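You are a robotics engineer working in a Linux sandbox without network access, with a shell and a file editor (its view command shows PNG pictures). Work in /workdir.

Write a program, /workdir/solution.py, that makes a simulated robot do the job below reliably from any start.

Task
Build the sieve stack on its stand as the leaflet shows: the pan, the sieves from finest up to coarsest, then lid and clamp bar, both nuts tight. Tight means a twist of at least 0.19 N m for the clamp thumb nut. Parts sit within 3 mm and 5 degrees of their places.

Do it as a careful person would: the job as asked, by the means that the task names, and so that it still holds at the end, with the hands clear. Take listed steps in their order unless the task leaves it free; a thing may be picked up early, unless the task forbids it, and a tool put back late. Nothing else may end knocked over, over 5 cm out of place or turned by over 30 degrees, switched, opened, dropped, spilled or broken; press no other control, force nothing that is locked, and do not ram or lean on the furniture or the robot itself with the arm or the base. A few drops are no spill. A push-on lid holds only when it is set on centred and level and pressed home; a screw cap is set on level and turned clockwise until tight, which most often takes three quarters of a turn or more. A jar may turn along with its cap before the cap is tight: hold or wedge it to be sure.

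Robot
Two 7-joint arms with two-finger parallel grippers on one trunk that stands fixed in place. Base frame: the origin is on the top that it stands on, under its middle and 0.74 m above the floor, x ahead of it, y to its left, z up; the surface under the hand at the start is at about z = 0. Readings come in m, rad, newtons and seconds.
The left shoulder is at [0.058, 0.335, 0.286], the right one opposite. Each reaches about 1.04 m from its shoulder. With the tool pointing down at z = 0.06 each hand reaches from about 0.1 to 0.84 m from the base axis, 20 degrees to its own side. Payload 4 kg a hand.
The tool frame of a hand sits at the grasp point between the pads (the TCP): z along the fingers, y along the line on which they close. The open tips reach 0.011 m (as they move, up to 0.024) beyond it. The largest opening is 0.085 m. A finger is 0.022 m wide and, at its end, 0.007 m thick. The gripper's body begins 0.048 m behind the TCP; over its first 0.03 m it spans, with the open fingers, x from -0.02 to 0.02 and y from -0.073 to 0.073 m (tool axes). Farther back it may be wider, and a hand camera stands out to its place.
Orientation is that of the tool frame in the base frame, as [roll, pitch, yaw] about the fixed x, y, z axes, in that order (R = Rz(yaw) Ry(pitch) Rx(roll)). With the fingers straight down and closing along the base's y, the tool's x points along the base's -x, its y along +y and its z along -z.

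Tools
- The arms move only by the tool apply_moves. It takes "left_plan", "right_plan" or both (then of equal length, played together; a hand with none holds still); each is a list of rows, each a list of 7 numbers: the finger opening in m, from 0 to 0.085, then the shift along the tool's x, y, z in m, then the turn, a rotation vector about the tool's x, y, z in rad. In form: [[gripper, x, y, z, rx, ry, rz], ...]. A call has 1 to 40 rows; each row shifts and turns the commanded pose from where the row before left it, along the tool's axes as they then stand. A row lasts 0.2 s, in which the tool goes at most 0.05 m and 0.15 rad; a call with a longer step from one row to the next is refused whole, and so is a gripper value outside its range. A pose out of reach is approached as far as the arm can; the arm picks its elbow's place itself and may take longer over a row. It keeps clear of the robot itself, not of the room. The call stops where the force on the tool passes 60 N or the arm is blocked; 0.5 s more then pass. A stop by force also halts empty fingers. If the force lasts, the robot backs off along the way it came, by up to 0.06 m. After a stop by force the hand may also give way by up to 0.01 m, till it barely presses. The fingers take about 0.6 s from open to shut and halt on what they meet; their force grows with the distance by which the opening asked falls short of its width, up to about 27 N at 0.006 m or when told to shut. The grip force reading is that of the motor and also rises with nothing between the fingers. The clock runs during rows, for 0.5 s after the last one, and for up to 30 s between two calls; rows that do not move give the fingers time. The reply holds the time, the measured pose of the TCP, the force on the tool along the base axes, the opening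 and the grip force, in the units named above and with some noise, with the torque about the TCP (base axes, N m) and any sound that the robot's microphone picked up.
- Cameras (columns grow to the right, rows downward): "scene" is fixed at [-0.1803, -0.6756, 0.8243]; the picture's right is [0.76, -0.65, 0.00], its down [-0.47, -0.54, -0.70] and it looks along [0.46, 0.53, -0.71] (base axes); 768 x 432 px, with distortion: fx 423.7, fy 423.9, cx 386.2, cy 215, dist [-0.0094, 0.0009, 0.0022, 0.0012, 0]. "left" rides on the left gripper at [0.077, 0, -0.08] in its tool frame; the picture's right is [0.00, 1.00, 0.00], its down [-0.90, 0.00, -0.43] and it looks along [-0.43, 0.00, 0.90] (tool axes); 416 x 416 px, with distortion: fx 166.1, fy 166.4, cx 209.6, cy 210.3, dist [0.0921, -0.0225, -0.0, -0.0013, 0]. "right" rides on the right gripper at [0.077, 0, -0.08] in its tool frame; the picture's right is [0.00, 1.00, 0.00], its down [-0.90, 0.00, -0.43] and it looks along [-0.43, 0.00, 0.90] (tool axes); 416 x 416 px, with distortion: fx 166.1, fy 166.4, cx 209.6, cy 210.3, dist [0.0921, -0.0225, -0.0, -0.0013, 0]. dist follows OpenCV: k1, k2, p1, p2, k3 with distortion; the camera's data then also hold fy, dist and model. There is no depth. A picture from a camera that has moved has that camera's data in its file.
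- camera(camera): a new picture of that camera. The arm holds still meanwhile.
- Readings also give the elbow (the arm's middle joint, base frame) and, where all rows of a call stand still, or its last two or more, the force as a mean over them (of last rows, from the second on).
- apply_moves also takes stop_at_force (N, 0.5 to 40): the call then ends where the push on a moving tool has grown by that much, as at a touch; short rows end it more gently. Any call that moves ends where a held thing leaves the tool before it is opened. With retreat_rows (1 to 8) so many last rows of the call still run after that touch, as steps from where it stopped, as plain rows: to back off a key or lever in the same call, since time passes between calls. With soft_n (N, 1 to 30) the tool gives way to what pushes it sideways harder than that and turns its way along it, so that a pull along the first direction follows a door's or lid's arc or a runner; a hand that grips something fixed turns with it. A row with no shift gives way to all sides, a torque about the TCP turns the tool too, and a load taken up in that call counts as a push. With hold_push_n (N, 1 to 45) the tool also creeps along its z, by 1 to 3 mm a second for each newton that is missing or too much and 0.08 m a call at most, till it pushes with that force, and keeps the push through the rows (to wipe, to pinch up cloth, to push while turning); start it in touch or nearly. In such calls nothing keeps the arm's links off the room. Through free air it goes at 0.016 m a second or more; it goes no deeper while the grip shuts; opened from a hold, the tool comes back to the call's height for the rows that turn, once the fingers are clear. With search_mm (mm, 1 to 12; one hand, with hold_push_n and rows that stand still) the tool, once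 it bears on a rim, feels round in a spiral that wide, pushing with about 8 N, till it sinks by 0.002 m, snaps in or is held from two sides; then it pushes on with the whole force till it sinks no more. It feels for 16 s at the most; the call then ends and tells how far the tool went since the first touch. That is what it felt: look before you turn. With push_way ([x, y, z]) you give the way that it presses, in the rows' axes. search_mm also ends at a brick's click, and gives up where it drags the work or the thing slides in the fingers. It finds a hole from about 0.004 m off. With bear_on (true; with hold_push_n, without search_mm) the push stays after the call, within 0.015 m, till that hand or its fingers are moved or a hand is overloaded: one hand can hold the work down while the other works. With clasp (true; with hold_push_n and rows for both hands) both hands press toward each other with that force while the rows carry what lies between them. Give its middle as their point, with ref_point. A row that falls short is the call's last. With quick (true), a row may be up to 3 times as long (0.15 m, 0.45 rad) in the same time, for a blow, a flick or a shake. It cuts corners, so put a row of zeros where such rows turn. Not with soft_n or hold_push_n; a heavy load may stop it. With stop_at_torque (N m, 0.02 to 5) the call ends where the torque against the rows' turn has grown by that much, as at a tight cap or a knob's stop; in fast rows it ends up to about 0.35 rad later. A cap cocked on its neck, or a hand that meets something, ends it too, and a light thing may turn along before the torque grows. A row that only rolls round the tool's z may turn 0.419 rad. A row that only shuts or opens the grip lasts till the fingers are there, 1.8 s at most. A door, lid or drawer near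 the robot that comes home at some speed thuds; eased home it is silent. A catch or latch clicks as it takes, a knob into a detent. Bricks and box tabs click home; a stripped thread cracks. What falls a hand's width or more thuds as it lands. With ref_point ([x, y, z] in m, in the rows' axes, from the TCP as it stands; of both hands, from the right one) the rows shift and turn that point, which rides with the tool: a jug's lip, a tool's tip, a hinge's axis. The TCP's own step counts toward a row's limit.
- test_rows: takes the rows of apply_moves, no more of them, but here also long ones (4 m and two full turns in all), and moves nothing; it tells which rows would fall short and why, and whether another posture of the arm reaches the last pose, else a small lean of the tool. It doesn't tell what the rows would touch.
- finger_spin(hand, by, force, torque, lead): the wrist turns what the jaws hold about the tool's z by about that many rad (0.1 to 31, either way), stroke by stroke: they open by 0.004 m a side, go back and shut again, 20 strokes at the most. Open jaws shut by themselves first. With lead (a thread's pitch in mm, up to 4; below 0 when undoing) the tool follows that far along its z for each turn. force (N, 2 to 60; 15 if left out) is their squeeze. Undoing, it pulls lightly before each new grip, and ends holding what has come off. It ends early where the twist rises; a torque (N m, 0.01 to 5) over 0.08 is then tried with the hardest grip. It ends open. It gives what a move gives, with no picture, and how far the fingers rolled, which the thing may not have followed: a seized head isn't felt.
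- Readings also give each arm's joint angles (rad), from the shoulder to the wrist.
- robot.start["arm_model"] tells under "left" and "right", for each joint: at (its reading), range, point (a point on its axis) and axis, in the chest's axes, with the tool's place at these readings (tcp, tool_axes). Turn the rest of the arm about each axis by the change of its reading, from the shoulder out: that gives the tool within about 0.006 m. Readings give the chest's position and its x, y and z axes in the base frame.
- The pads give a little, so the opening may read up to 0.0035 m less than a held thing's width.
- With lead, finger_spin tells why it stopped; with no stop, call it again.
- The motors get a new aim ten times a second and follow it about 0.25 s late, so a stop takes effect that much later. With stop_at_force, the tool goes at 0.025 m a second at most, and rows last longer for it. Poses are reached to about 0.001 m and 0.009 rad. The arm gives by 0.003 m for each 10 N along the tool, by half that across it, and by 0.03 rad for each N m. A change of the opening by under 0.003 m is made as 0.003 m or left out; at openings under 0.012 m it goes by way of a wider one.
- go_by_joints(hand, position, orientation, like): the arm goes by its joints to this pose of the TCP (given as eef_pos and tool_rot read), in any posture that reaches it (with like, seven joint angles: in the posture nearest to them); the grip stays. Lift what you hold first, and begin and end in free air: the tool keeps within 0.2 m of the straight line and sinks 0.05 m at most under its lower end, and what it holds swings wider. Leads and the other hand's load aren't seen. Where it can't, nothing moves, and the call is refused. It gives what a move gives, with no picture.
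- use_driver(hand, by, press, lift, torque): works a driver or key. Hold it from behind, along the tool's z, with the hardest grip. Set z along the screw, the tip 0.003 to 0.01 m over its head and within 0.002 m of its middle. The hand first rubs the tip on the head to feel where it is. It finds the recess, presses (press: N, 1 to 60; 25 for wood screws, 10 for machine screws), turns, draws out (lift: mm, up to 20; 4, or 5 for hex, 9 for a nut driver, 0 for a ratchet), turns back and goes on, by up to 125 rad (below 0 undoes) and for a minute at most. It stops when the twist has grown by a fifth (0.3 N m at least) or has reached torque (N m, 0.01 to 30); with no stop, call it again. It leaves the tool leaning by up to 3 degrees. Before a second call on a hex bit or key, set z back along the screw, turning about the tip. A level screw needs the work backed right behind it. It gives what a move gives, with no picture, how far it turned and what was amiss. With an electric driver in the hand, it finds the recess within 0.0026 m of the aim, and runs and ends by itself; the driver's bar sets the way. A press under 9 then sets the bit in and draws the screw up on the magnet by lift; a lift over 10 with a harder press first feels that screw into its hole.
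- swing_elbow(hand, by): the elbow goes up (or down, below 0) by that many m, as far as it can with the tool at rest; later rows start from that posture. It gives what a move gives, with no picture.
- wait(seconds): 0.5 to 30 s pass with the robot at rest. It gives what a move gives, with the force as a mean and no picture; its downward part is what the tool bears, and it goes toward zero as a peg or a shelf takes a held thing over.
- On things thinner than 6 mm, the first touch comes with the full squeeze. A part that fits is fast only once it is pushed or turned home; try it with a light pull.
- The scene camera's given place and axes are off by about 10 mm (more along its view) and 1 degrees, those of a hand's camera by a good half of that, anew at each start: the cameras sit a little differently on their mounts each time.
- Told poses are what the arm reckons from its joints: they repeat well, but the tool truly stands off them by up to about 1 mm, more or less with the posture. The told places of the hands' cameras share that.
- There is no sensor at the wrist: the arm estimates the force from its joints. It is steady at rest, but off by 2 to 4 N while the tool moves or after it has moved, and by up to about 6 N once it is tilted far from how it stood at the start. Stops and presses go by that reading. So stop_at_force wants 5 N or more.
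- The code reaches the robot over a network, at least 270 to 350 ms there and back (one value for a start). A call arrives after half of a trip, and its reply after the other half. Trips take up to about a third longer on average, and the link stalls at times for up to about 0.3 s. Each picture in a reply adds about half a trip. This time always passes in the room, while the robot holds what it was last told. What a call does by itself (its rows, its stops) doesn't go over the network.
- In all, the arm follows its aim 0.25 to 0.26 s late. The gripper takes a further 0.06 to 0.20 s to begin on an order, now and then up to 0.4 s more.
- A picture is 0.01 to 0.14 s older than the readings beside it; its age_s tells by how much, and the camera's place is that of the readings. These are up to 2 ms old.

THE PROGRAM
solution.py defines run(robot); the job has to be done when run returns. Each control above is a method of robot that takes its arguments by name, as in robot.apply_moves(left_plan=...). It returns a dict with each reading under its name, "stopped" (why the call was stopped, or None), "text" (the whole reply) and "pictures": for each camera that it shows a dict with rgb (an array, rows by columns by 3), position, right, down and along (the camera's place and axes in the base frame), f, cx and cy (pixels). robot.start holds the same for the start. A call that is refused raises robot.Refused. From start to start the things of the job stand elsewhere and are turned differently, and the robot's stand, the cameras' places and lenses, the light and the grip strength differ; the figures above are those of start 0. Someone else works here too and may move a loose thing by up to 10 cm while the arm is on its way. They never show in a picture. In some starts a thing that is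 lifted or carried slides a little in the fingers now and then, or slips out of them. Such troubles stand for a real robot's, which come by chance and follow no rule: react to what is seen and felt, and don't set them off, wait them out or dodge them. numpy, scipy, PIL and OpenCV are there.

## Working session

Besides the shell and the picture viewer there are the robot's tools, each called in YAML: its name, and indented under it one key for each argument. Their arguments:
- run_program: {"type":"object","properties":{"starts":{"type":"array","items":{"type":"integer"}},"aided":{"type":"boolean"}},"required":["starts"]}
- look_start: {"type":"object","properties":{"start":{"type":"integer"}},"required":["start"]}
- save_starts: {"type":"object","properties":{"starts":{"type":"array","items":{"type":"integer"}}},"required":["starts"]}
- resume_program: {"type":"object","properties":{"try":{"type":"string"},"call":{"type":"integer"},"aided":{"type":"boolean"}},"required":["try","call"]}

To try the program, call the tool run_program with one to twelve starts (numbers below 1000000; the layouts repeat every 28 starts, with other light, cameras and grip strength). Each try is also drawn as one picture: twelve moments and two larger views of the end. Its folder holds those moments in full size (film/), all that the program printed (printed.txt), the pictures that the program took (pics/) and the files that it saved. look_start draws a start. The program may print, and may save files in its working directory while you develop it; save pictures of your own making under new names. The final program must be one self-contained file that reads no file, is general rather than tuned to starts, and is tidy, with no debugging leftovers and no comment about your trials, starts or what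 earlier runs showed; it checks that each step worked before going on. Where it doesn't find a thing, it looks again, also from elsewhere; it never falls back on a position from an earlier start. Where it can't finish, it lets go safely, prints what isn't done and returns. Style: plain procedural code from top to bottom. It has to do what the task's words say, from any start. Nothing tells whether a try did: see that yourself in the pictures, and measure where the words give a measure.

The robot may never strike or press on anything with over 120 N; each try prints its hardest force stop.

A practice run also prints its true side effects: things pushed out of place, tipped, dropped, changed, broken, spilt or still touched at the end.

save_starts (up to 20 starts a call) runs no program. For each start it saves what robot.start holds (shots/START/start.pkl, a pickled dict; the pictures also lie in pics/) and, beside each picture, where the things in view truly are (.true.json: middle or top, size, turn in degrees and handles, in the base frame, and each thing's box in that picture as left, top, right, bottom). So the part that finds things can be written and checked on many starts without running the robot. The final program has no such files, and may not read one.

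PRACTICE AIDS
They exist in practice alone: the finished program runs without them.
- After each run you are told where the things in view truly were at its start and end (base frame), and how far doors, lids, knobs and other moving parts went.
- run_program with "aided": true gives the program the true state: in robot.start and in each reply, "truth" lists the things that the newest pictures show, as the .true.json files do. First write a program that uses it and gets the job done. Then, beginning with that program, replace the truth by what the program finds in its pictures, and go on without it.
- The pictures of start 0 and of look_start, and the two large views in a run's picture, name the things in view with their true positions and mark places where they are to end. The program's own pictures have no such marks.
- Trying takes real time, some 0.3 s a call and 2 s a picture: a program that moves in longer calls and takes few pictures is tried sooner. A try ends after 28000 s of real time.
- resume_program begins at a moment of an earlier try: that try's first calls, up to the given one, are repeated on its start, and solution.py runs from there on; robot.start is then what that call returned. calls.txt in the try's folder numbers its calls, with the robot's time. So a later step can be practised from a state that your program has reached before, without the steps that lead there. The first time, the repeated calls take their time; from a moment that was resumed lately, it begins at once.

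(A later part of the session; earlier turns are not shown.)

```bash
cd /workdir && ls && wc -l dev/*.py solution.py
```

```text
build.sh
dev
dev_bak3
pics
runs
shots
solution.py
start0
tmp
    80 dev/aid.py
    82 dev/aid0.py
    42 dev/aid1.py
    29 dev/ex2.py
    20 dev/ex3.py
     9 dev/ex4.py
    28 dev/ex5.py
   106 dev/exlib.py
   381 dev/p1_model.py
   146 dev/p2_see.py
   370 dev/p3_find.py
    90 dev/p4_grasp.py
   571 dev/p5_task.py
    32 dev/vis0.py
  1638 solution.py
  3624 total
```

```bash
cd /workdir && cat dev/p1_model.py
```

```text
"""Builds the sieve stack on its stand: pan, sieves from fine to coarse, lid, clamp bar and both nuts."""
import cv2
import numpy as np
from scipy.ndimage import distance_transform_edt, gaussian_filter1d, map_coordinates
from scipy.optimize import least_squares, linear_sum_assignment
from scipy.sparse.csgraph import dijkstra
from scipy.spatial.transform import Rotation

# ------------------------------------------------------------------ the parts (m)

SIEVES = ["purple", "yellow", "blue", "orange", "black", "green", "white", "red"]  # leaflet: finest first
RINGS = ["pan"] + SIEVES
NUTS = ["first nut", "second nut"]
ORDER = RINGS + ["lid", "bar"] + NUTS

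RING_OUT, RING_IN, RING_TOP, RING_STEP = 0.053, 0.050, 0.027, 0.020
PLATE_TOP, SEAT_TOP, SEAT_OUT, SEAT_IN = 0.014, 0.018, 0.058, 0.051
ROD_SPAN, ROD_TOP, THREAD_TOP, THREAD_PITCH = 0.088, 0.234, 0.222, 0.00125
LID_TOP, BAR_TOP, NUT_TOP, NUT_OUT = 0.010, 0.012, 0.016, 0.013
TWIST, LEAST_TWIST = 0.3, 0.22  # N m, with a reserve over the 0.19 asked for
TALL = 0.27  # height assumed for whatever else stands on the table

# Outline of each kind as a prism: half length, half width, corner radius, height.
OUTLINE = {"ring": (0, 0, RING_OUT, RING_TOP), "lid": (0, 0, RING_OUT, 0.032), "nut": (0, 0, NUT_OUT, NUT_TOP),
           "bar": (0.104, 0.018, 0, BAR_TOP), "stand": (0.105, 0.07, 0, SEAT_TOP)}

# ------------------------------------------------------------------ the robot (m, rad)

HANDS = ("left", "right")
SHOULDER = {"left": np.array([0.06, 0.33, 0.2858]), "right": np.array([0.06, -0.33, 0.2858])}
SIGNS = {"left": np.array([-1, 1, 1, 1, 1, 1, 1.0]), "right": np.array([1, 1, -1, 1, -1, 1, -1.0])}
UPPER_ARM, FOREARM, WRIST_TO_TCP = 0.4208, 0.3143, 0.3095
JOINT_LOW = np.array([-2.85, -2.05, -2.8, 0.3, -2.8, -1.95, -2.65])  # ranges, less a reserve
JOINT_HIGH = np.array([2.85, 2.05, 2.8, 2.47, 2.8, 1.97, 2.65])
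JOINT_COST = np.array([1, 1, 0.6, 0.8, 0.5, 0.6, 0.25])
PARKED = np.array([0, -0.12, 0, 0.95, 0, 1.45, 0])
FINGER_TIP = 0.024
UP = np.array([0, 0, 1.0])

# Spheres (x, y, z, radius) that cover the hand in its tool frame, and the trunk in the base frame.
PALM = np.array([[0, 0, -0.075, 0.03], [0, 0, -0.105, 0.04], [0, 0, -0.14, 0.04], [0, 0, -0.175, 0.045],
                 [0, 0, -0.215, 0.048], [0, 0, -0.26, 0.052], [-0.036, 0, -0.10, 0.025], [0.055, 0, -0.10, 0.02],
                 [0.082, 0, -0.097, 0.025], [0.052, 0.028, -0.152, 0.022], [0.052, -0.028, -0.152, 0.022]])
MAST = np.array([[-0.16 * t, 0, 0.1 + 0.62 * t, 0.028] for t in np.linspace(0, 1, 22)]
                + [[-0.16, 0, 0.77, 0.04], [-0.12, 0, 0.84, 0.09]])
# Prisms: x, y, yaw, half length, half width, corner radius, bottom, top.
TRUNK = [[-0.016, 0, 0, 0.096, 0.033, 0, 0.07, 0.112], [0, 0, 0, 0, 0, 0.046, 0, 0.08]]

# ------------------------------------------------------------------ the map of the table

CELL = 0.0025
GRID = np.stack(np.meshgrid(np.arange(-0.5, 1.3, CELL), np.arange(-1.0, 1.0, CELL)), -1).astype(np.float32)

state = {}   # the robot, its last readings, the camera corrections and the map
things = {}  # name -> kind, pos (middle of the underside), yaw
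rng = np.random.default_rng(1)


# ------------------------------------------------------------------ kinematics

def turn(axis, angle):
    """Rotation matrices about one coordinate axis."""
    i, j = (axis + 1) % 3, (axis + 2) % 3
    rot = np.zeros(np.shape(angle) + (3, 3))
    rot[..., axis, axis] = 1
    rot[..., i, i] = rot[..., j, j] = np.cos(angle)
    rot[..., j, i] = np.sin(angle)
    rot[..., i, j] = -np.sin(angle)
    return rot


def wrap(angle, period=2 * np.pi):
    return (angle + period / 2) % period - period / 2


def norm(vectors):
    return np.sqrt(np.einsum("...i,...i", vectors, vectors))


def yaw_of(axes):
    return np.arctan2(axes[1, 0], axes[0, 0])


def pointing_down(yaw, lean=0.0):
    """Tool axes with the camera's side toward yaw, leaning about the closing line."""
    return turn(2, yaw) @ turn(0, np.pi) @ turn(1, lean)


def forward(hand, joints):
    """Elbow, wrist, TCP and tool axes for joint angles."""
    q = np.moveaxis(joints * SIGNS[hand], -1, 0)
    rot = turn(2, q[0]) @ turn(1, q[1])
    elbow = SHOULDER[hand] + UPPER_ARM * rot[..., 2]
    rot = rot @ turn(2, q[2]) @ turn(1, q[3])
    wrist = elbow + FOREARM * rot[..., 2]
    rot = rot @ turn(2, q[4]) @ turn(1, q[5]) @ turn(2, q[6] + np.pi)
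    return elbow, wrist, wrist + WRIST_TO_TCP * rot[..., 2], rot


def inverse(hand, pos, rot, swivel):
    """Joint angles for tool poses, the elbow swung from upright by swivel; NaN where out of reach."""
    reach = pos - WRIST_TO_TCP * rot[..., 2] - SHOULDER[hand]
    length = norm(reach)[..., None]
    way = reach / length
    above = UP - way[..., 2:] * way
    above /= norm(above)[..., None]
    along = np.minimum((length ** 2 + UPPER_ARM ** 2 - FOREARM ** 2) / (2 * length), UPPER_ARM)
    swivel = np.asarray(swivel)[..., None]
    elbow = along * way + np.sqrt(UPPER_ARM ** 2 - along ** 2) * (np.cos(swivel) * above
                                                                 + np.sin(swivel) * np.cross(above, way))
    ahead = np.where(np.einsum("...i,...i", elbow[..., :2], way[..., :2]) < 0, -1, 1)
    q1 = np.arctan2(ahead * elbow[..., 1], ahead * elbow[..., 0])
    q2 = ahead * np.arccos(elbow[..., 2] / UPPER_ARM)
    frame = turn(2, q1) @ turn(1, q2)
    fore = np.einsum("...ji,...j->...i", frame, reach - elbow)
    q3 = np.arctan2(fore[..., 1], fore[..., 0])
    q4 = np.arccos(np.clip((length[..., 0] ** 2 - UPPER_ARM ** 2 - FOREARM ** 2) / (2 * UPPER_ARM * FOREARM), -1, 1))
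    rest = np.swapaxes(frame @ turn(2, q3) @ turn(1, q4), -1, -2) @ rot
    q5, q6 = np.arctan2(rest[..., 1, 2], rest[..., 0, 2]), np.arccos(np.clip(rest[..., 2, 2], -1, 1))
    joints = np.stack([q1, q2, q3, q4, q5, q6, np.arctan2(-rest[..., 2, 1], rest[..., 2, 0])], -1) * SIGNS[hand]
    joints[((joints < JOINT_LOW) | (joints > JOINT_HIGH)).any(-1)] = np.nan
    return joints


def reading(hand, name):
    return np.array(state["reading"][f"{hand}_{name}"], float)


def read_pose(hand):
    return reading(hand, "eef_pos"), Rotation.from_euler("xyz", reading(hand, "tool_rot")).as_matrix()


def tool_pose(hand):
    """Where the tool is: by the camera's place if it hasn't moved since a picture, else by the readings."""
    return state["pictured"].get(hand) or read_pose(hand)


def posture(hand):
    """The arm's joint angles, trimmed so that the simple arm model gives the measured tool pose."""
    joints = reading(hand, "joint angles")
    pos, rot = tool_pose(hand)
    for _ in range(3):
        _, _, trial_pos, trial_rot = forward(hand, joints + np.vstack([np.zeros(7), 1e-4 * np.eye(7)]))
        miss = np.hstack([trial_pos - pos, 0.3 * Rotation.from_matrix(trial_rot @ rot.T).as_rotvec()])
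        joints = joints - np.linalg.lstsq((miss[1:] - miss[0]).T / 1e-4, miss[0], rcond=0.02)[0]
    return joints


# ------------------------------------------------------------------ free space

def hand_spheres(opening):
    """Spheres over the hand in its tool frame."""
    half = opening / 2
    finger = np.array([[0.005, half + 0.003, FINGER_TIP - 0.007, 0.007], [-0.005, half + 0.003, FINGER_TIP - 0.007, 0.007],
                       [0, half + 0.006, -0.005, 0.014], [0, 0.7 * half + 0.022, -0.026, 0.018],
                       [0, 0.25 * half + 0.044, -0.05, 0.021], [0, 0.048, -0.076, 0.024]])
    return np.vstack([finger, finger * [1, -1, 1, 1], PALM])


def load_spheres(kind, offset, axes):
    """Spheres over a held part that lies at offset and axes in the tool frame."""
    if kind == "bar":
        local, radius = np.linspace([-0.09, 0, 0.006], [0.09, 0, 0.006], 9), 0.021
    elif kind == "nut":
        local, radius = np.array([[0, 0, 0.008]]), 0.014
    else:
        local, radius = turn(2, np.arange(12) * np.pi / 6) @ [0.04, 0, 0.0135], 0.017
    return np.c_[offset + local @ axes.T, np.full(len(local), radius)]


def arm_spheres(hand, joints, in_tool):
    """Centres and radii of spheres over the arm, followed by those given in the tool frame."""
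    elbow, wrist, pos, rot = (part[..., None, :] for part in forward(hand, joints))
    links = [SHOULDER[hand] + (elbow - SHOULDER[hand]) * np.linspace(0.25, 1, 7)[:, None],
             elbow + (wrist - elbow) * np.linspace(1 / 6, 1, 6)[:, None],
             pos + np.swapaxes(rot[..., 0, :] @ in_tool[:, :3].T, -1, -2)]
    return np.concatenate(links, -2), np.r_[np.full(13, 0.058), in_tool[:, 3]]


def rod_places():
    stand = things["stand"]
    return [stand["pos"] + turn(2, stand["yaw"]) @ [side * ROD_SPAN, 0, 0] for side in (1, -1)]


def prisms(leave_out=()):
    rows = [[*thing["pos"][:2], thing["yaw"], *OUTLINE[thing["kind"]][:3], 0,
             thing["pos"][2] + OUTLINE[thing["kind"]][3]] for name, thing in things.items() if name not in leave_out]
    if "stand" in things and "rods" not in leave_out:
        rows += [[*rod[:2], 0, 0, 0, 0.005, 0, ROD_TOP] for rod in rod_places()]
    return np.array(rows + TRUNK + [[*SHOULDER[hand][:2], 0, 0, 0, 0.062, 0, 0.35] for hand in HANDS])


def prism_distance(points, rows):
    """Distance from each point to each prism."""
    x, y, yaw, half_x, half_y, radius, bottom, top = rows.T
    dx, dy, z = points[..., :1] - x, points[..., 1:2] - y, points[..., 2:]
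    level = np.hypot(np.maximum(abs(dx * np.cos(yaw) + dy * np.sin(yaw)) - half_x, 0),
                     np.maximum(abs(dy * np.cos(yaw) - dx * np.sin(yaw)) - half_y, 0)) - radius
    height = np.maximum(z - top, bottom - z)
    return np.hypot(np.maximum(level, 0), np.maximum(height, 0)) + np.minimum(np.maximum(level, height), 0)


def map_value(layer, points):
    cells = np.clip(np.rint((points[..., :2] - GRID[0, 0]) / CELL).astype(int), 0, np.array(GRID.shape[1::-1]) - 1)
    return layer[cells[..., 1], cells[..., 0]]


def clearance(hand, joints, in_tool, leave_out=(), low=False):
    """Least gap between the arm and anything else, per posture. With low, the fingertips may be at the table."""
    gaps = np.full(len(joints), -1.0)
    valid = ~np.isnan(joints).any(1)
    centres, radii = arm_spheres(hand, joints[valid], in_tool)
    other = HANDS[hand == "left"]
    others, other_radii = arm_spheres(other, reading(other, "joint angles"), hand_spheres(0.085))
    solid = prism_distance(centres, prisms(leave_out))
    solid[:, :4, -2:] = 1
    gap = solid.min(-1)
    balls = np.vstack([MAST, np.c_[others, other_radii + 0.03]])
    squared = norm(centres)[..., None] ** 2 - 2 * centres @ balls[:, :3].T + norm(balls[:, :3]) ** 2
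    gap = np.minimum(gap, (np.sqrt(abs(squared)) - balls[:, 3]).min(-1))
    gap[:, 13:] = np.minimum(gap[:, 13:], (norm(centres[:, 13:, None] - centres[:, None, :5]) - 0.058).min(-1))
    above = centres[..., 2] - TALL
    beside = map_value(state["to_tall"], centres)
    gap = np.minimum(gap, np.hypot(np.maximum(beside, 0), np.maximum(above, 0)) + np.minimum(np.maximum(beside, above), 0))
    gap[:, 4:] = np.minimum(gap, map_value(state["to_bounds"], centres))[:, 4:]
    gap = np.minimum(gap, centres[..., 2] + (0.03 if low else -0.02))
    gaps[valid] = (gap - radii).min(-1)
    return gaps


# ------------------------------------------------------------------ moving

def tool_shape(hand):
    spheres = hand_spheres(max(state["opening"][hand], float(reading(hand, "gripper_width"))))
    held = state["held"]
    if held and held["hand"] == hand:
        spheres = np.vstack([spheres, load_spheres(held["kind"], held["offset"], held["axes"])])
    return spheres


def random_postures(hand, count, heights, lean):
    bearing, radius = rng.uniform(-2.7, 2.7, count), rng.uniform(0.15, 0.75, count)
    pos = np.c_[SHOULDER[hand][:2] + radius[:, None] * np.c_[np.cos(bearing), np.sin(bearing)],
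                rng.uniform(*heights, count)]
    rot = pointing_down(rng.uniform(-np.pi, np.pi, count), rng.uniform(*lean, count))
    joints = inverse(hand, pos, rot, rng.normal(0, 0.15, count))
    return joints[~np.isnan(joints).any(1)]


def joint_line(start, end):
    return np.linspace(start, end, int(norm((end - start) * JOINT_COST) / 0.03) + 3)


def shortest_route(hand, nodes, margin):
    """The shortest chain of free joint moves from the first posture to the second, by way of the others."""
    shape = tool_shape(hand)
    room = clearance(hand, nodes, shape)
    keep = (room > margin) | (np.arange(len(nodes)) < 2)
    nodes, room = nodes[keep][:260], np.minimum(room[keep][:260], margin) - 0.002
    cost = norm((nodes[:, None] - nodes) * JOINT_COST) + 0.1
    if state["held"]:
        height = forward(hand, nodes)[2][:, 2]
        cost *= 1 + 3 * (height[:, None] + height)
    free = set()
    for _ in range(500):
        total, before = dijkstra(cost, indices=0, return_predecessors=True)
        if np.isinf(total[1]):
            break
        route = [1]
        while route[0]:
            route.insert(0, before[route[0]])
        for a, b in zip(route, route[1:]):
            if (a, b) not in free:
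                line = joint_line(nodes[a], nodes[b])
                if any(clearance(hand, part, shape).min() < min(room[a], room[b]) for part in (line[1::5], line)):
                    cost[a, b] = cost[b, a] = 0
                    break
                free.add((a, b))
        else:
            return nodes[route]
    return None


def grow_route(hand, ends, margin):
    """Grows a tree of free joint moves from either end till the two meet. Returns the postures on that way."""
    shape, trees = tool_shape(hand), [[ends[:1]], [ends[1:]]]
    far_aims = random_postures(hand, 2000, (0.09, 0.55), (-0.3, 0.3))
    for count in range(1200):
        own, other = trees[count % 2], trees[1 - count % 2]
        close_aim = (own[rng.integers(len(own))][-1] + rng.normal(0, 0.2, 7)).clip(JOINT_LOW, JOINT_HIGH)
        aim = close_aim if rng.random() < 0.5 else rng.choice(far_aims)
        for tree in (own, other):
            branch = tree[np.argmin(norm((np.array([one[-1] for one in tree]) - aim) * JOINT_COST))]
            line = joint_line(branch[-1], aim)[:None if tree is other else 20]
            room = clearance(hand, line, shape)
            reached = np.flatnonzero(np.logical_and.accumulate(room > min(room[0], margin) - 0.001) & (room > margin))
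            if not reached.any():
                break
            aim = line[reached[-1]]
            tree.append(np.vstack([branch, aim]))
            if tree is other and reached[-1] == len(line) - 1:
                return np.vstack([own[-1][1:], other[-1][1:-1]])
    return ends[:0]


def find_route(hand, goal):
    """Postures from the present one to goal, with free straight joint moves between them; None if there are none."""
    ends = np.array([posture(hand), goal])
    _, _, pos, rot = forward(hand, ends)
    raised = [inverse(hand, pos + height * UP, rot, 0.0) for height in (0.04, 0.08, 0.14, 0.2, 0.26)]
    drawn_in = [ends + share * (np.array([0, -0.15, 0, 1.6, 0, 1.7, 0]) - ends) * [0, 1, 0, 1, 0, 1, 0]
                for share in (0.3, 0.6, 1)]
    for count, margin, grow in ((150, 0.015, False), (1200, 0.015, False), (60, 0.015, True), (60, 0.009, True)):
        extra = random_postures(hand, count, (0.09, 0.55), (0, 0))
        extra[:, 6] = rng.uniform(ends[:, 6].min() - 0.6, ends[:, 6].max() + 0.6, len(extra)).clip(-2.6, 2.6)
        grown = grow_route(hand, ends, margin) if grow else ends[:0]
        route = shortest_route(hand, np.vstack([ends, grown, *raised, *drawn_in, extra]), margin)
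        if route is not None:
            return route
    return None


def command(control, **arguments):
    """Calls one of the robot's controls and keeps its readings. Returns why it stopped early, if it did."""
    try:
        state["reading"] = getattr(state["robot"], control)(**arguments)
    except state["robot"].Refused as refusal:
        raise RuntimeError(f"{control} was refused: {refusal}")
    state["pictured"] = {}
    return state["reading"]["stopped"]


def check_hold(hand):
    held = state["held"]
    if held and held["hand"] == hand and reading(hand, "gripper_width") < 0.4 * held["width"]:
        raise RuntimeError(f"the {held['name']} slipped out of the fingers")


def travel(hand, goal):
    """Brings the arm to the goal posture, around everything that is known."""
    route = find_route(hand, goal)
    if route is None:
        raise RuntimeError(f"no free way for the {hand} arm")
    for start, end in zip(route, route[1:]):
        steps = int(np.ceil(abs((end - start) * [1, 1, 1, 1, 1, 1, 0.4]).max() / 0.6))
        for joints in np.linspace(start, end, steps + 1)[1:]:
            _, _, pos, rot = forward(hand, joints)
            stop = command("go_by_joints", hand=hand, position=pos.tolist(), like=joints.tolist(),
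                           orientation=Rotation.from_matrix(rot).as_euler("xyz").tolist())
            check_hold(hand)
            if stop:
                raise RuntimeError(f"the {hand} arm was stopped: {stop}")


def move(hand, pos, rot=None, step=0.03, **options):
    """Moves the tool on a straight line. Returns why it stopped early, if it did."""
    start_pos, axes = tool_pose(hand)
    spin = np.zeros(3) if rot is None else Rotation.from_matrix(axes.T @ rot).as_rotvec()
    count = min(38, int(max(norm(pos - start_pos) / step, norm(spin) / 0.1)) + 1)
    rows = []
    for _ in range(count):
        rows.append([state["opening"][hand], *((pos - start_pos) @ axes / count).tolist(), *(spin / count).tolist()])
        axes = axes @ Rotation.from_rotvec(spin / count).as_matrix()
    stop = command("apply_moves", **{f"{hand}_plan": rows}, **options)
    check_hold(hand)
    return stop


def rise(hand, height):
    move(hand, tool_pose(hand)[0] + height * UP)


def set_fingers(hand, opening):
    state["opening"][hand] = opening
    command("apply_moves", **{f"{hand}_plan": [[opening, 0, 0, 0, 0, 0, 0]]})
    return float(reading(hand, "gripper_width"))


def park(hand):
    if abs(reading(hand, "joint angles") - PARKED).max() > 0.15:
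        travel(hand, PARKED)
```

```bash
cd /workdir && cat dev/p2_see.py dev/p4_grasp.py
```

```text
# ------------------------------------------------------------------ pictures

def camera_pose(view, correction=None):
    """Place of the camera and its axes as rows, with the correction of its mount."""
    correction = state["correction"][view["hand"]] if correction is None else correction
    return view["place"] + correction[:3] @ view["axes"], Rotation.from_rotvec(correction[3:]).as_matrix() @ view["axes"]


def project(view, points, pose=None):
    """Pixels of points. Those behind or far beside the camera come to lie outside the picture."""
    place, axes = camera_pose(view) if pose is None else pose
    local = (points - place.astype(points.dtype)) @ axes.T.astype(points.dtype)
    depth = np.maximum(local[..., 2], 1e-4)
    x, y = np.clip(local[..., 0] / depth, -9, 9), np.clip(local[..., 1] / depth, -9, 9)
    k1, k2, p1, p2, k3 = view["dist"]
    r2 = np.minimum(x * x + y * y, 3.6)
    gain = 1 + r2 * (k1 + r2 * (k2 + r2 * k3))
    (fx, _, cx), (_, fy, cy), _ = view["lens"].tolist()
    return np.stack([(x * gain + 2 * p1 * x * y + p2 * (r2 + 2 * x * x)) * fx + cx,
                     (y * gain + 2 * p2 * x * y + p1 * (r2 + 2 * y * y)) * fy + cy], -1)


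def sample(layer, pixels, method=cv2.INTER_LINEAR):
    flat = pixels.reshape(-1, pixels.shape[-2], 2).astype(np.float32)
    return cv2.remap(layer, flat, None, method).reshape(pixels.shape[:-1] + layer.shape[2:])


def sight_range(view):
    """How far each pixel sees before the robot itself is in the way, 9 m at the most."""
    hand, size = view["hand"], view["rgb"].shape[0]
    place, axes = camera_pose(view)
    pixels = np.stack(np.meshgrid(*[np.arange(2.0, size, 4)] * 2), -1).reshape(-1, 1, 2)
    rays = np.c_[cv2.undistortPoints(pixels, view["lens"], np.array(view["dist"]))[:, 0], np.ones(len(pixels))] @ axes
    rays /= norm(rays)[:, None]
    balls = [MAST, [[x, 0, 0.09, 0.042] for x in np.linspace(-0.09, 0.055, 5)] + [[0, 0, 0.03, 0.048]]]
    for arm in HANDS:
        spheres = np.c_[arm_spheres(arm, reading(arm, "joint angles"), hand_spheres(0.085))]
        balls += [spheres[:11] if arm == hand else spheres, [[*SHOULDER[arm][:2], z, 0.055] for z in np.arange(1, 8) * 0.04]]
    balls = np.vstack(balls)
    ahead = rays @ (balls[:, :3] - place).T
    hit = (ahead > 0) & (norm(balls[:, :3] - place) ** 2 - ahead ** 2 < balls[:, 3] ** 2)
    mask = np.where(hit, ahead, 9).min(1).astype(np.float32).reshape(size // 4, -1).repeat(4, 0).repeat(4, 1)
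    half = float(reading(hand, "gripper_width")) / 2
    tip = FINGER_TIP - 0.013 * (half / 0.0425) ** 3
    finger = np.array([[0.012, 0, -0.044], [0.012, 0.6 * half, -0.044], [-0.011, half, tip], [0.012, half, tip],
                       [0.012, half + 0.009, tip], [0.012, half + 0.01, tip - 0.036], [0.012, half + 0.022, tip - 0.036],
                       [0.012, 0.055 + 0.55 * half, -0.06 + 0.3 * half], [0.012, 0.06, -0.075], [0.012, 0, -0.075]])
    pos, rot = view["tool"]
    for side in (1, -1):
        outline = np.rint(project(view, pos + finger * [1, side, 1] @ rot.T)).astype(np.int32)
        cv2.fillPoly(mask, [outline], 0)
        cv2.polylines(mask, [outline], True, 0, 5 if state["correction"][hand].any() else 25)
    mask[:2] = mask[-2:] = mask[:, :2] = mask[:, -2:] = 0
    return mask


def make_view(hand, picture):
    axes = Rotation.from_matrix([picture["right"], picture["down"], picture["along"]]).as_matrix()
    place = np.array(picture["position"], float)
    pos, rot = read_pose(hand)
    state["mounts"][hand].append(np.r_[axes @ (pos - place), Rotation.from_matrix(axes @ rot).as_rotvec()])
    mount = np.mean(state["mounts"][hand], 0)
    to_tool, tool_axes = state["mount"][hand] = mount[:3], Rotation.from_rotvec(mount[3:]).as_matrix()
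    view = dict(hand=hand, rgb=picture["rgb"].astype(np.float32), place=place, axes=axes,
                tool=(place + to_tool @ axes, axes.T @ tool_axes), dist=[float(k) for k in picture["dist"]],
                lens=np.array([[picture["f"], 0, picture["cx"]], [0, picture["fy"], picture["cy"]], [0, 0, 1.0]]))
    view["range"] = sight_range(view)
    view["open"] = (view["range"] > 8).astype(np.float32)
    state["pictured"][hand] = view["tool"]
    return view


def take_picture(hand):
    return make_view(hand, state["robot"].camera(camera=hand)["pictures"][hand])


def tones(rgb):
    """Two colour ratios and the brightness, all as logarithms."""
    red, green, blue = np.moveaxis(np.log(rgb + 6), -1, 0)
    return np.stack([green - red, blue - green, green], -1)


def table_pixels(view):
    """1 where the picture shows bare table. Its tone is the commonest one that is clearly not grey."""
    tone = tones(cv2.GaussianBlur(view["rgb"], (0, 0), 0.8))
    usual = state["table_tone"].get(view["hand"])
    if usual is None:
        alike = (view["open"] > 0) & (tone[..., 0] > 0.08) & (abs(tone[..., 1]) < 0.2) & (tone[..., 2] > 4)
    else:
        alike = (view["open"] > 0) & (abs(tone - usual) < [0.1, 0.05, 0.8]).all(-1)
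    view["table_tone"] = np.median(tone[alike], 0) if usual is None or alike.sum() > 5000 else usual
    state["table_tone"].setdefault(view["hand"], view["table_tone"])
    off = tone - view["table_tone"]
    return ((abs(off[..., 0] - 0.06) < 0.17) & (abs(off[..., 1]) < 0.08) & (off[..., 2] > -1.2)) * view["open"]


def level_points(places, height):
    return np.concatenate([places, np.full_like(places[..., :1], height)], -1)


def add_to_map(view):
    pixels = project(view, level_points(GRID, 0))
    bare = cv2.morphologyEx((sample(table_pixels(view), pixels) > 0.7).astype(np.uint8), cv2.MORPH_OPEN, np.ones((5, 5))) > 0
    distance = norm(level_points(GRID, 0) - view["place"].astype(np.float32))
    state["bare"] |= bare & (distance < 0.9)
    near = (sample(view["open"], pixels) > 0.5) & (distance < 0.66)
    state["looks"] += near * np.where(bare, 9, 1)


def signed_distance(inside):
    """Distance to a region of the map, negative within it."""
    inside = inside.astype(np.uint8)
    return (cv2.distanceTransform(1 - inside, cv2.DIST_L2, 5) - cv2.distanceTransform(inside, cv2.DIST_L2, 5)) * CELL


def update_map():
    """Works out where the arms may go: over the table, and low only where no tall thing may stand."""
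    _, labels, stats, _ = cv2.connectedComponentsWithStats(state["bare"].astype(np.uint8))
    bare = (stats[labels, cv2.CC_STAT_AREA] * CELL ** 2 > 0.02) & (labels > 0)
    table = np.zeros(bare.shape, np.uint8)
    cv2.fillConvexPoly(table, cv2.convexHull(cv2.findNonZero((bare | state["footprint"]).astype(np.uint8))), 1)
    state["to_table"] = signed_distance(table)
    state["to_bounds"] = -state["to_table"]
    rows = prisms()
    for row in rows:
        bare |= prism_distance(level_points(GRID, row[6]), row[None])[..., 0] < 0.015
    disc = cv2.getStructuringElement(cv2.MORPH_ELLIPSE, (29, 29))
    state["to_tall"] = signed_distance(cv2.morphologyEx((~bare & (table > 0)).astype(np.uint8), cv2.MORPH_OPEN, disc))


def best_outlook(wanted):
    """The hand and posture from which most of the wanted places on the table can be seen."""
    best = []
    for hand in HANDS:
        joints = random_postures(hand, 700, (0.33, 0.48), (-0.1, 0.6))
        joints = joints[clearance(hand, joints, tool_shape(hand)) > 0.03]
        _, _, pos, rot = forward(hand, joints)
        to_tool, tool_axes = state["mount"][hand]
        local = (wanted - pos[:, None]) @ rot @ tool_axes.T + to_tool
        across, down = local[..., 0] / abs(local[..., 2]), local[..., 1] / abs(local[..., 2])
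        count = ((local[..., 2] > 0) & (abs(across) < 1.05) & (abs(down + 0.5) < 0.58) & (norm(local) < 0.62)).sum(1)
        effort = norm((joints - reading(hand, "joint angles")) * JOINT_COST)
        best += [(count[i] / (3 + effort[i]), count[i], hand, joints[i]) for i in range(len(joints))]
    return max(best, key=lambda option: option[0])[1:]


# ------------------------------------------------------------------ choosing a grasp

GRIP_HEIGHT = {"ring": 0.036, "lid": 0.0365, "bar": 0.025, "nut": 0.0275}  # of the TCP over the underside
OPENING = {"ring": 0.024, "lid": 0.044, "bar": 0.054, "nut": 0.044}
HELD_WIDTH = {"ring": 0.005, "lid": 0.022, "bar": 0.036, "nut": 0.026}
# Where a part's middle may lie from the fingers: toward the camera's side, and along the closing line.
HOLDS = {"ring": np.array([[0, 0.0515], [0, -0.0515]]), "bar": np.array([[0, 0], [0.045, 0], [-0.045, 0]]),
         "lid": np.zeros((1, 2)), "nut": np.zeros((1, 2))}
HOVER = 0.07
SNUG = -0.002  # the least room for a way down; the spheres are larger than the hand
LEANS = np.array([0, 0.2, -0.2, 0.4, -0.4, 0.6, -0.6, 0.8, -0.8])
ALL_ROUND = np.arange(24) * np.pi / 12


def grip_pose(kind, pos, yaw, hold, lean):
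    """Tool pose that holds a part at pos."""
    rot = pointing_down(yaw, lean)
    height = GRIP_HEIGHT[kind] + FINGER_TIP * (np.cos(lean) - 1) + 0.011 * abs(np.sin(lean))
    aside = np.einsum("...ij,...j->...i", pointing_down(yaw)[..., :2], HOLDS[kind][hold])
    return pos + np.multiply.outer(height, UP) - aside - 0.017 * rot[..., 2] * [1, 1, 0], rot


def approaches(hand, name, pos, yaws, top, leave_out):
    """Ways for one hand to come straight down from top above to the part at pos, the best first."""
    kind = kind_of(name)
    choices = np.meshgrid(yaws, range(len(HOLDS[kind])), LEANS, [0, 0.3, -0.3, 0.6, -0.6])
    yaw, hold, lean, swivel = (choice.ravel() for choice in choices)
    tcp, rot = grip_pose(kind, pos, yaw, hold, lean)
    shape = hand_spheres(OPENING[kind])
    room = np.full(len(yaw), 0.028)
    for height in np.linspace(0, top, int(top / 0.036) + 2):
        joints = inverse(hand, tcp + height * UP, rot, swivel)
        joints[room < SNUG] = np.nan
        room = np.minimum(room, clearance(hand, joints, shape, leave_out, low=True))
    roomy = (room > 0.003) & (clearance(hand, joints, shape, [name]) > 0.017)
    reserve = np.minimum(joints - JOINT_LOW, JOINT_HIGH - joints).min(1).clip(0, 0.35)
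    cost = (4 * abs(lean) + 1.5 * abs(swivel) - 60 * room - 600 * np.minimum(room - 0.003, 0) - 2 * reserve
            + 0.1 * abs(joints[:, 6]) + 0.3 * abs(joints[:, 0]))
    return [dict(hand=hand, yaw=yaw[i], hold=hold[i], lean=lean[i], swivel=swivel[i], joints=joints[i], cost=cost[i],
                 roomy=roomy[i], top=top) for i in np.argsort(cost) if room[i] > SNUG]


def best_ways(name, pos, yaws, top, leave_out):
    """The ways of both hands, the best first: those with room to spare if there are any."""
    ways = [way for hand in HANDS for way in approaches(hand, name, pos, yaws, top, leave_out)]
    return sorted([way for way in ways if way["roomy"]] or ways, key=lambda way: way["cost"])


def seat_of(name):
    """Where the middle of a part's underside comes to rest when it is set on."""
    if name in NUTS:
        return rod_places()[NUTS.index(name)] + THREAD_TOP * UP
    height = PLATE_TOP + min(ORDER.index(name), len(RINGS)) * RING_STEP + LID_TOP * (name == "bar")
    return things["stand"]["pos"] + height * UP


def placings(name):
    """Ways to bring a part down to its seat."""
    kind, seat = kind_of(name), seat_of(name)
    yaws = things["stand"]["yaw"] + {"ring": np.add.outer([0, np.pi], [0, 0.2, -0.2, 0.4, -0.4]).ravel(),
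                                     "bar": np.array([0, np.pi])}.get(kind, ALL_ROUND)
    leave_out = state["placed"] + [name] + ["rods"] * (kind == "nut")
    ways = best_ways(name, seat, yaws, ROD_TOP + 0.03 - seat[2], leave_out)
    return [way for way in ways if kind != "bar" or way["hold"] == 0]


def on_stand(pos):
    """Whether a point lies over the stand's plate."""
    return prism_distance(pos * [1, 1, 0], prisms(ORDER))[0] < 0.008


def pickings(name):
    """Ways to come down to a part where it lies."""
    thing = things[name]
    if on_stand(thing["pos"]):
        return placings(name)
    yaws = thing["yaw"] + np.array([0, np.pi]) if thing["kind"] == "bar" else ALL_ROUND
    return best_ways(name, thing["pos"], yaws, HOVER, [name])


def pair_up(picks, puts):
    """Picks and puts that go with the same grip, the best first."""
    best = {}
    for put in reversed(puts):
        best[put["hand"], put["hold"], put["lean"]] = put
    pairs = [(pick, best[grip]) for pick in picks if (grip := (pick["hand"], pick["hold"], pick["lean"])) in best]
    return sorted(pairs, key=lambda pair: pair[0]["cost"] + pair[1]["cost"]
                  + 0.5 * norm((pair[0]["joints"] - pair[1]["joints"]) * JOINT_COST))
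```

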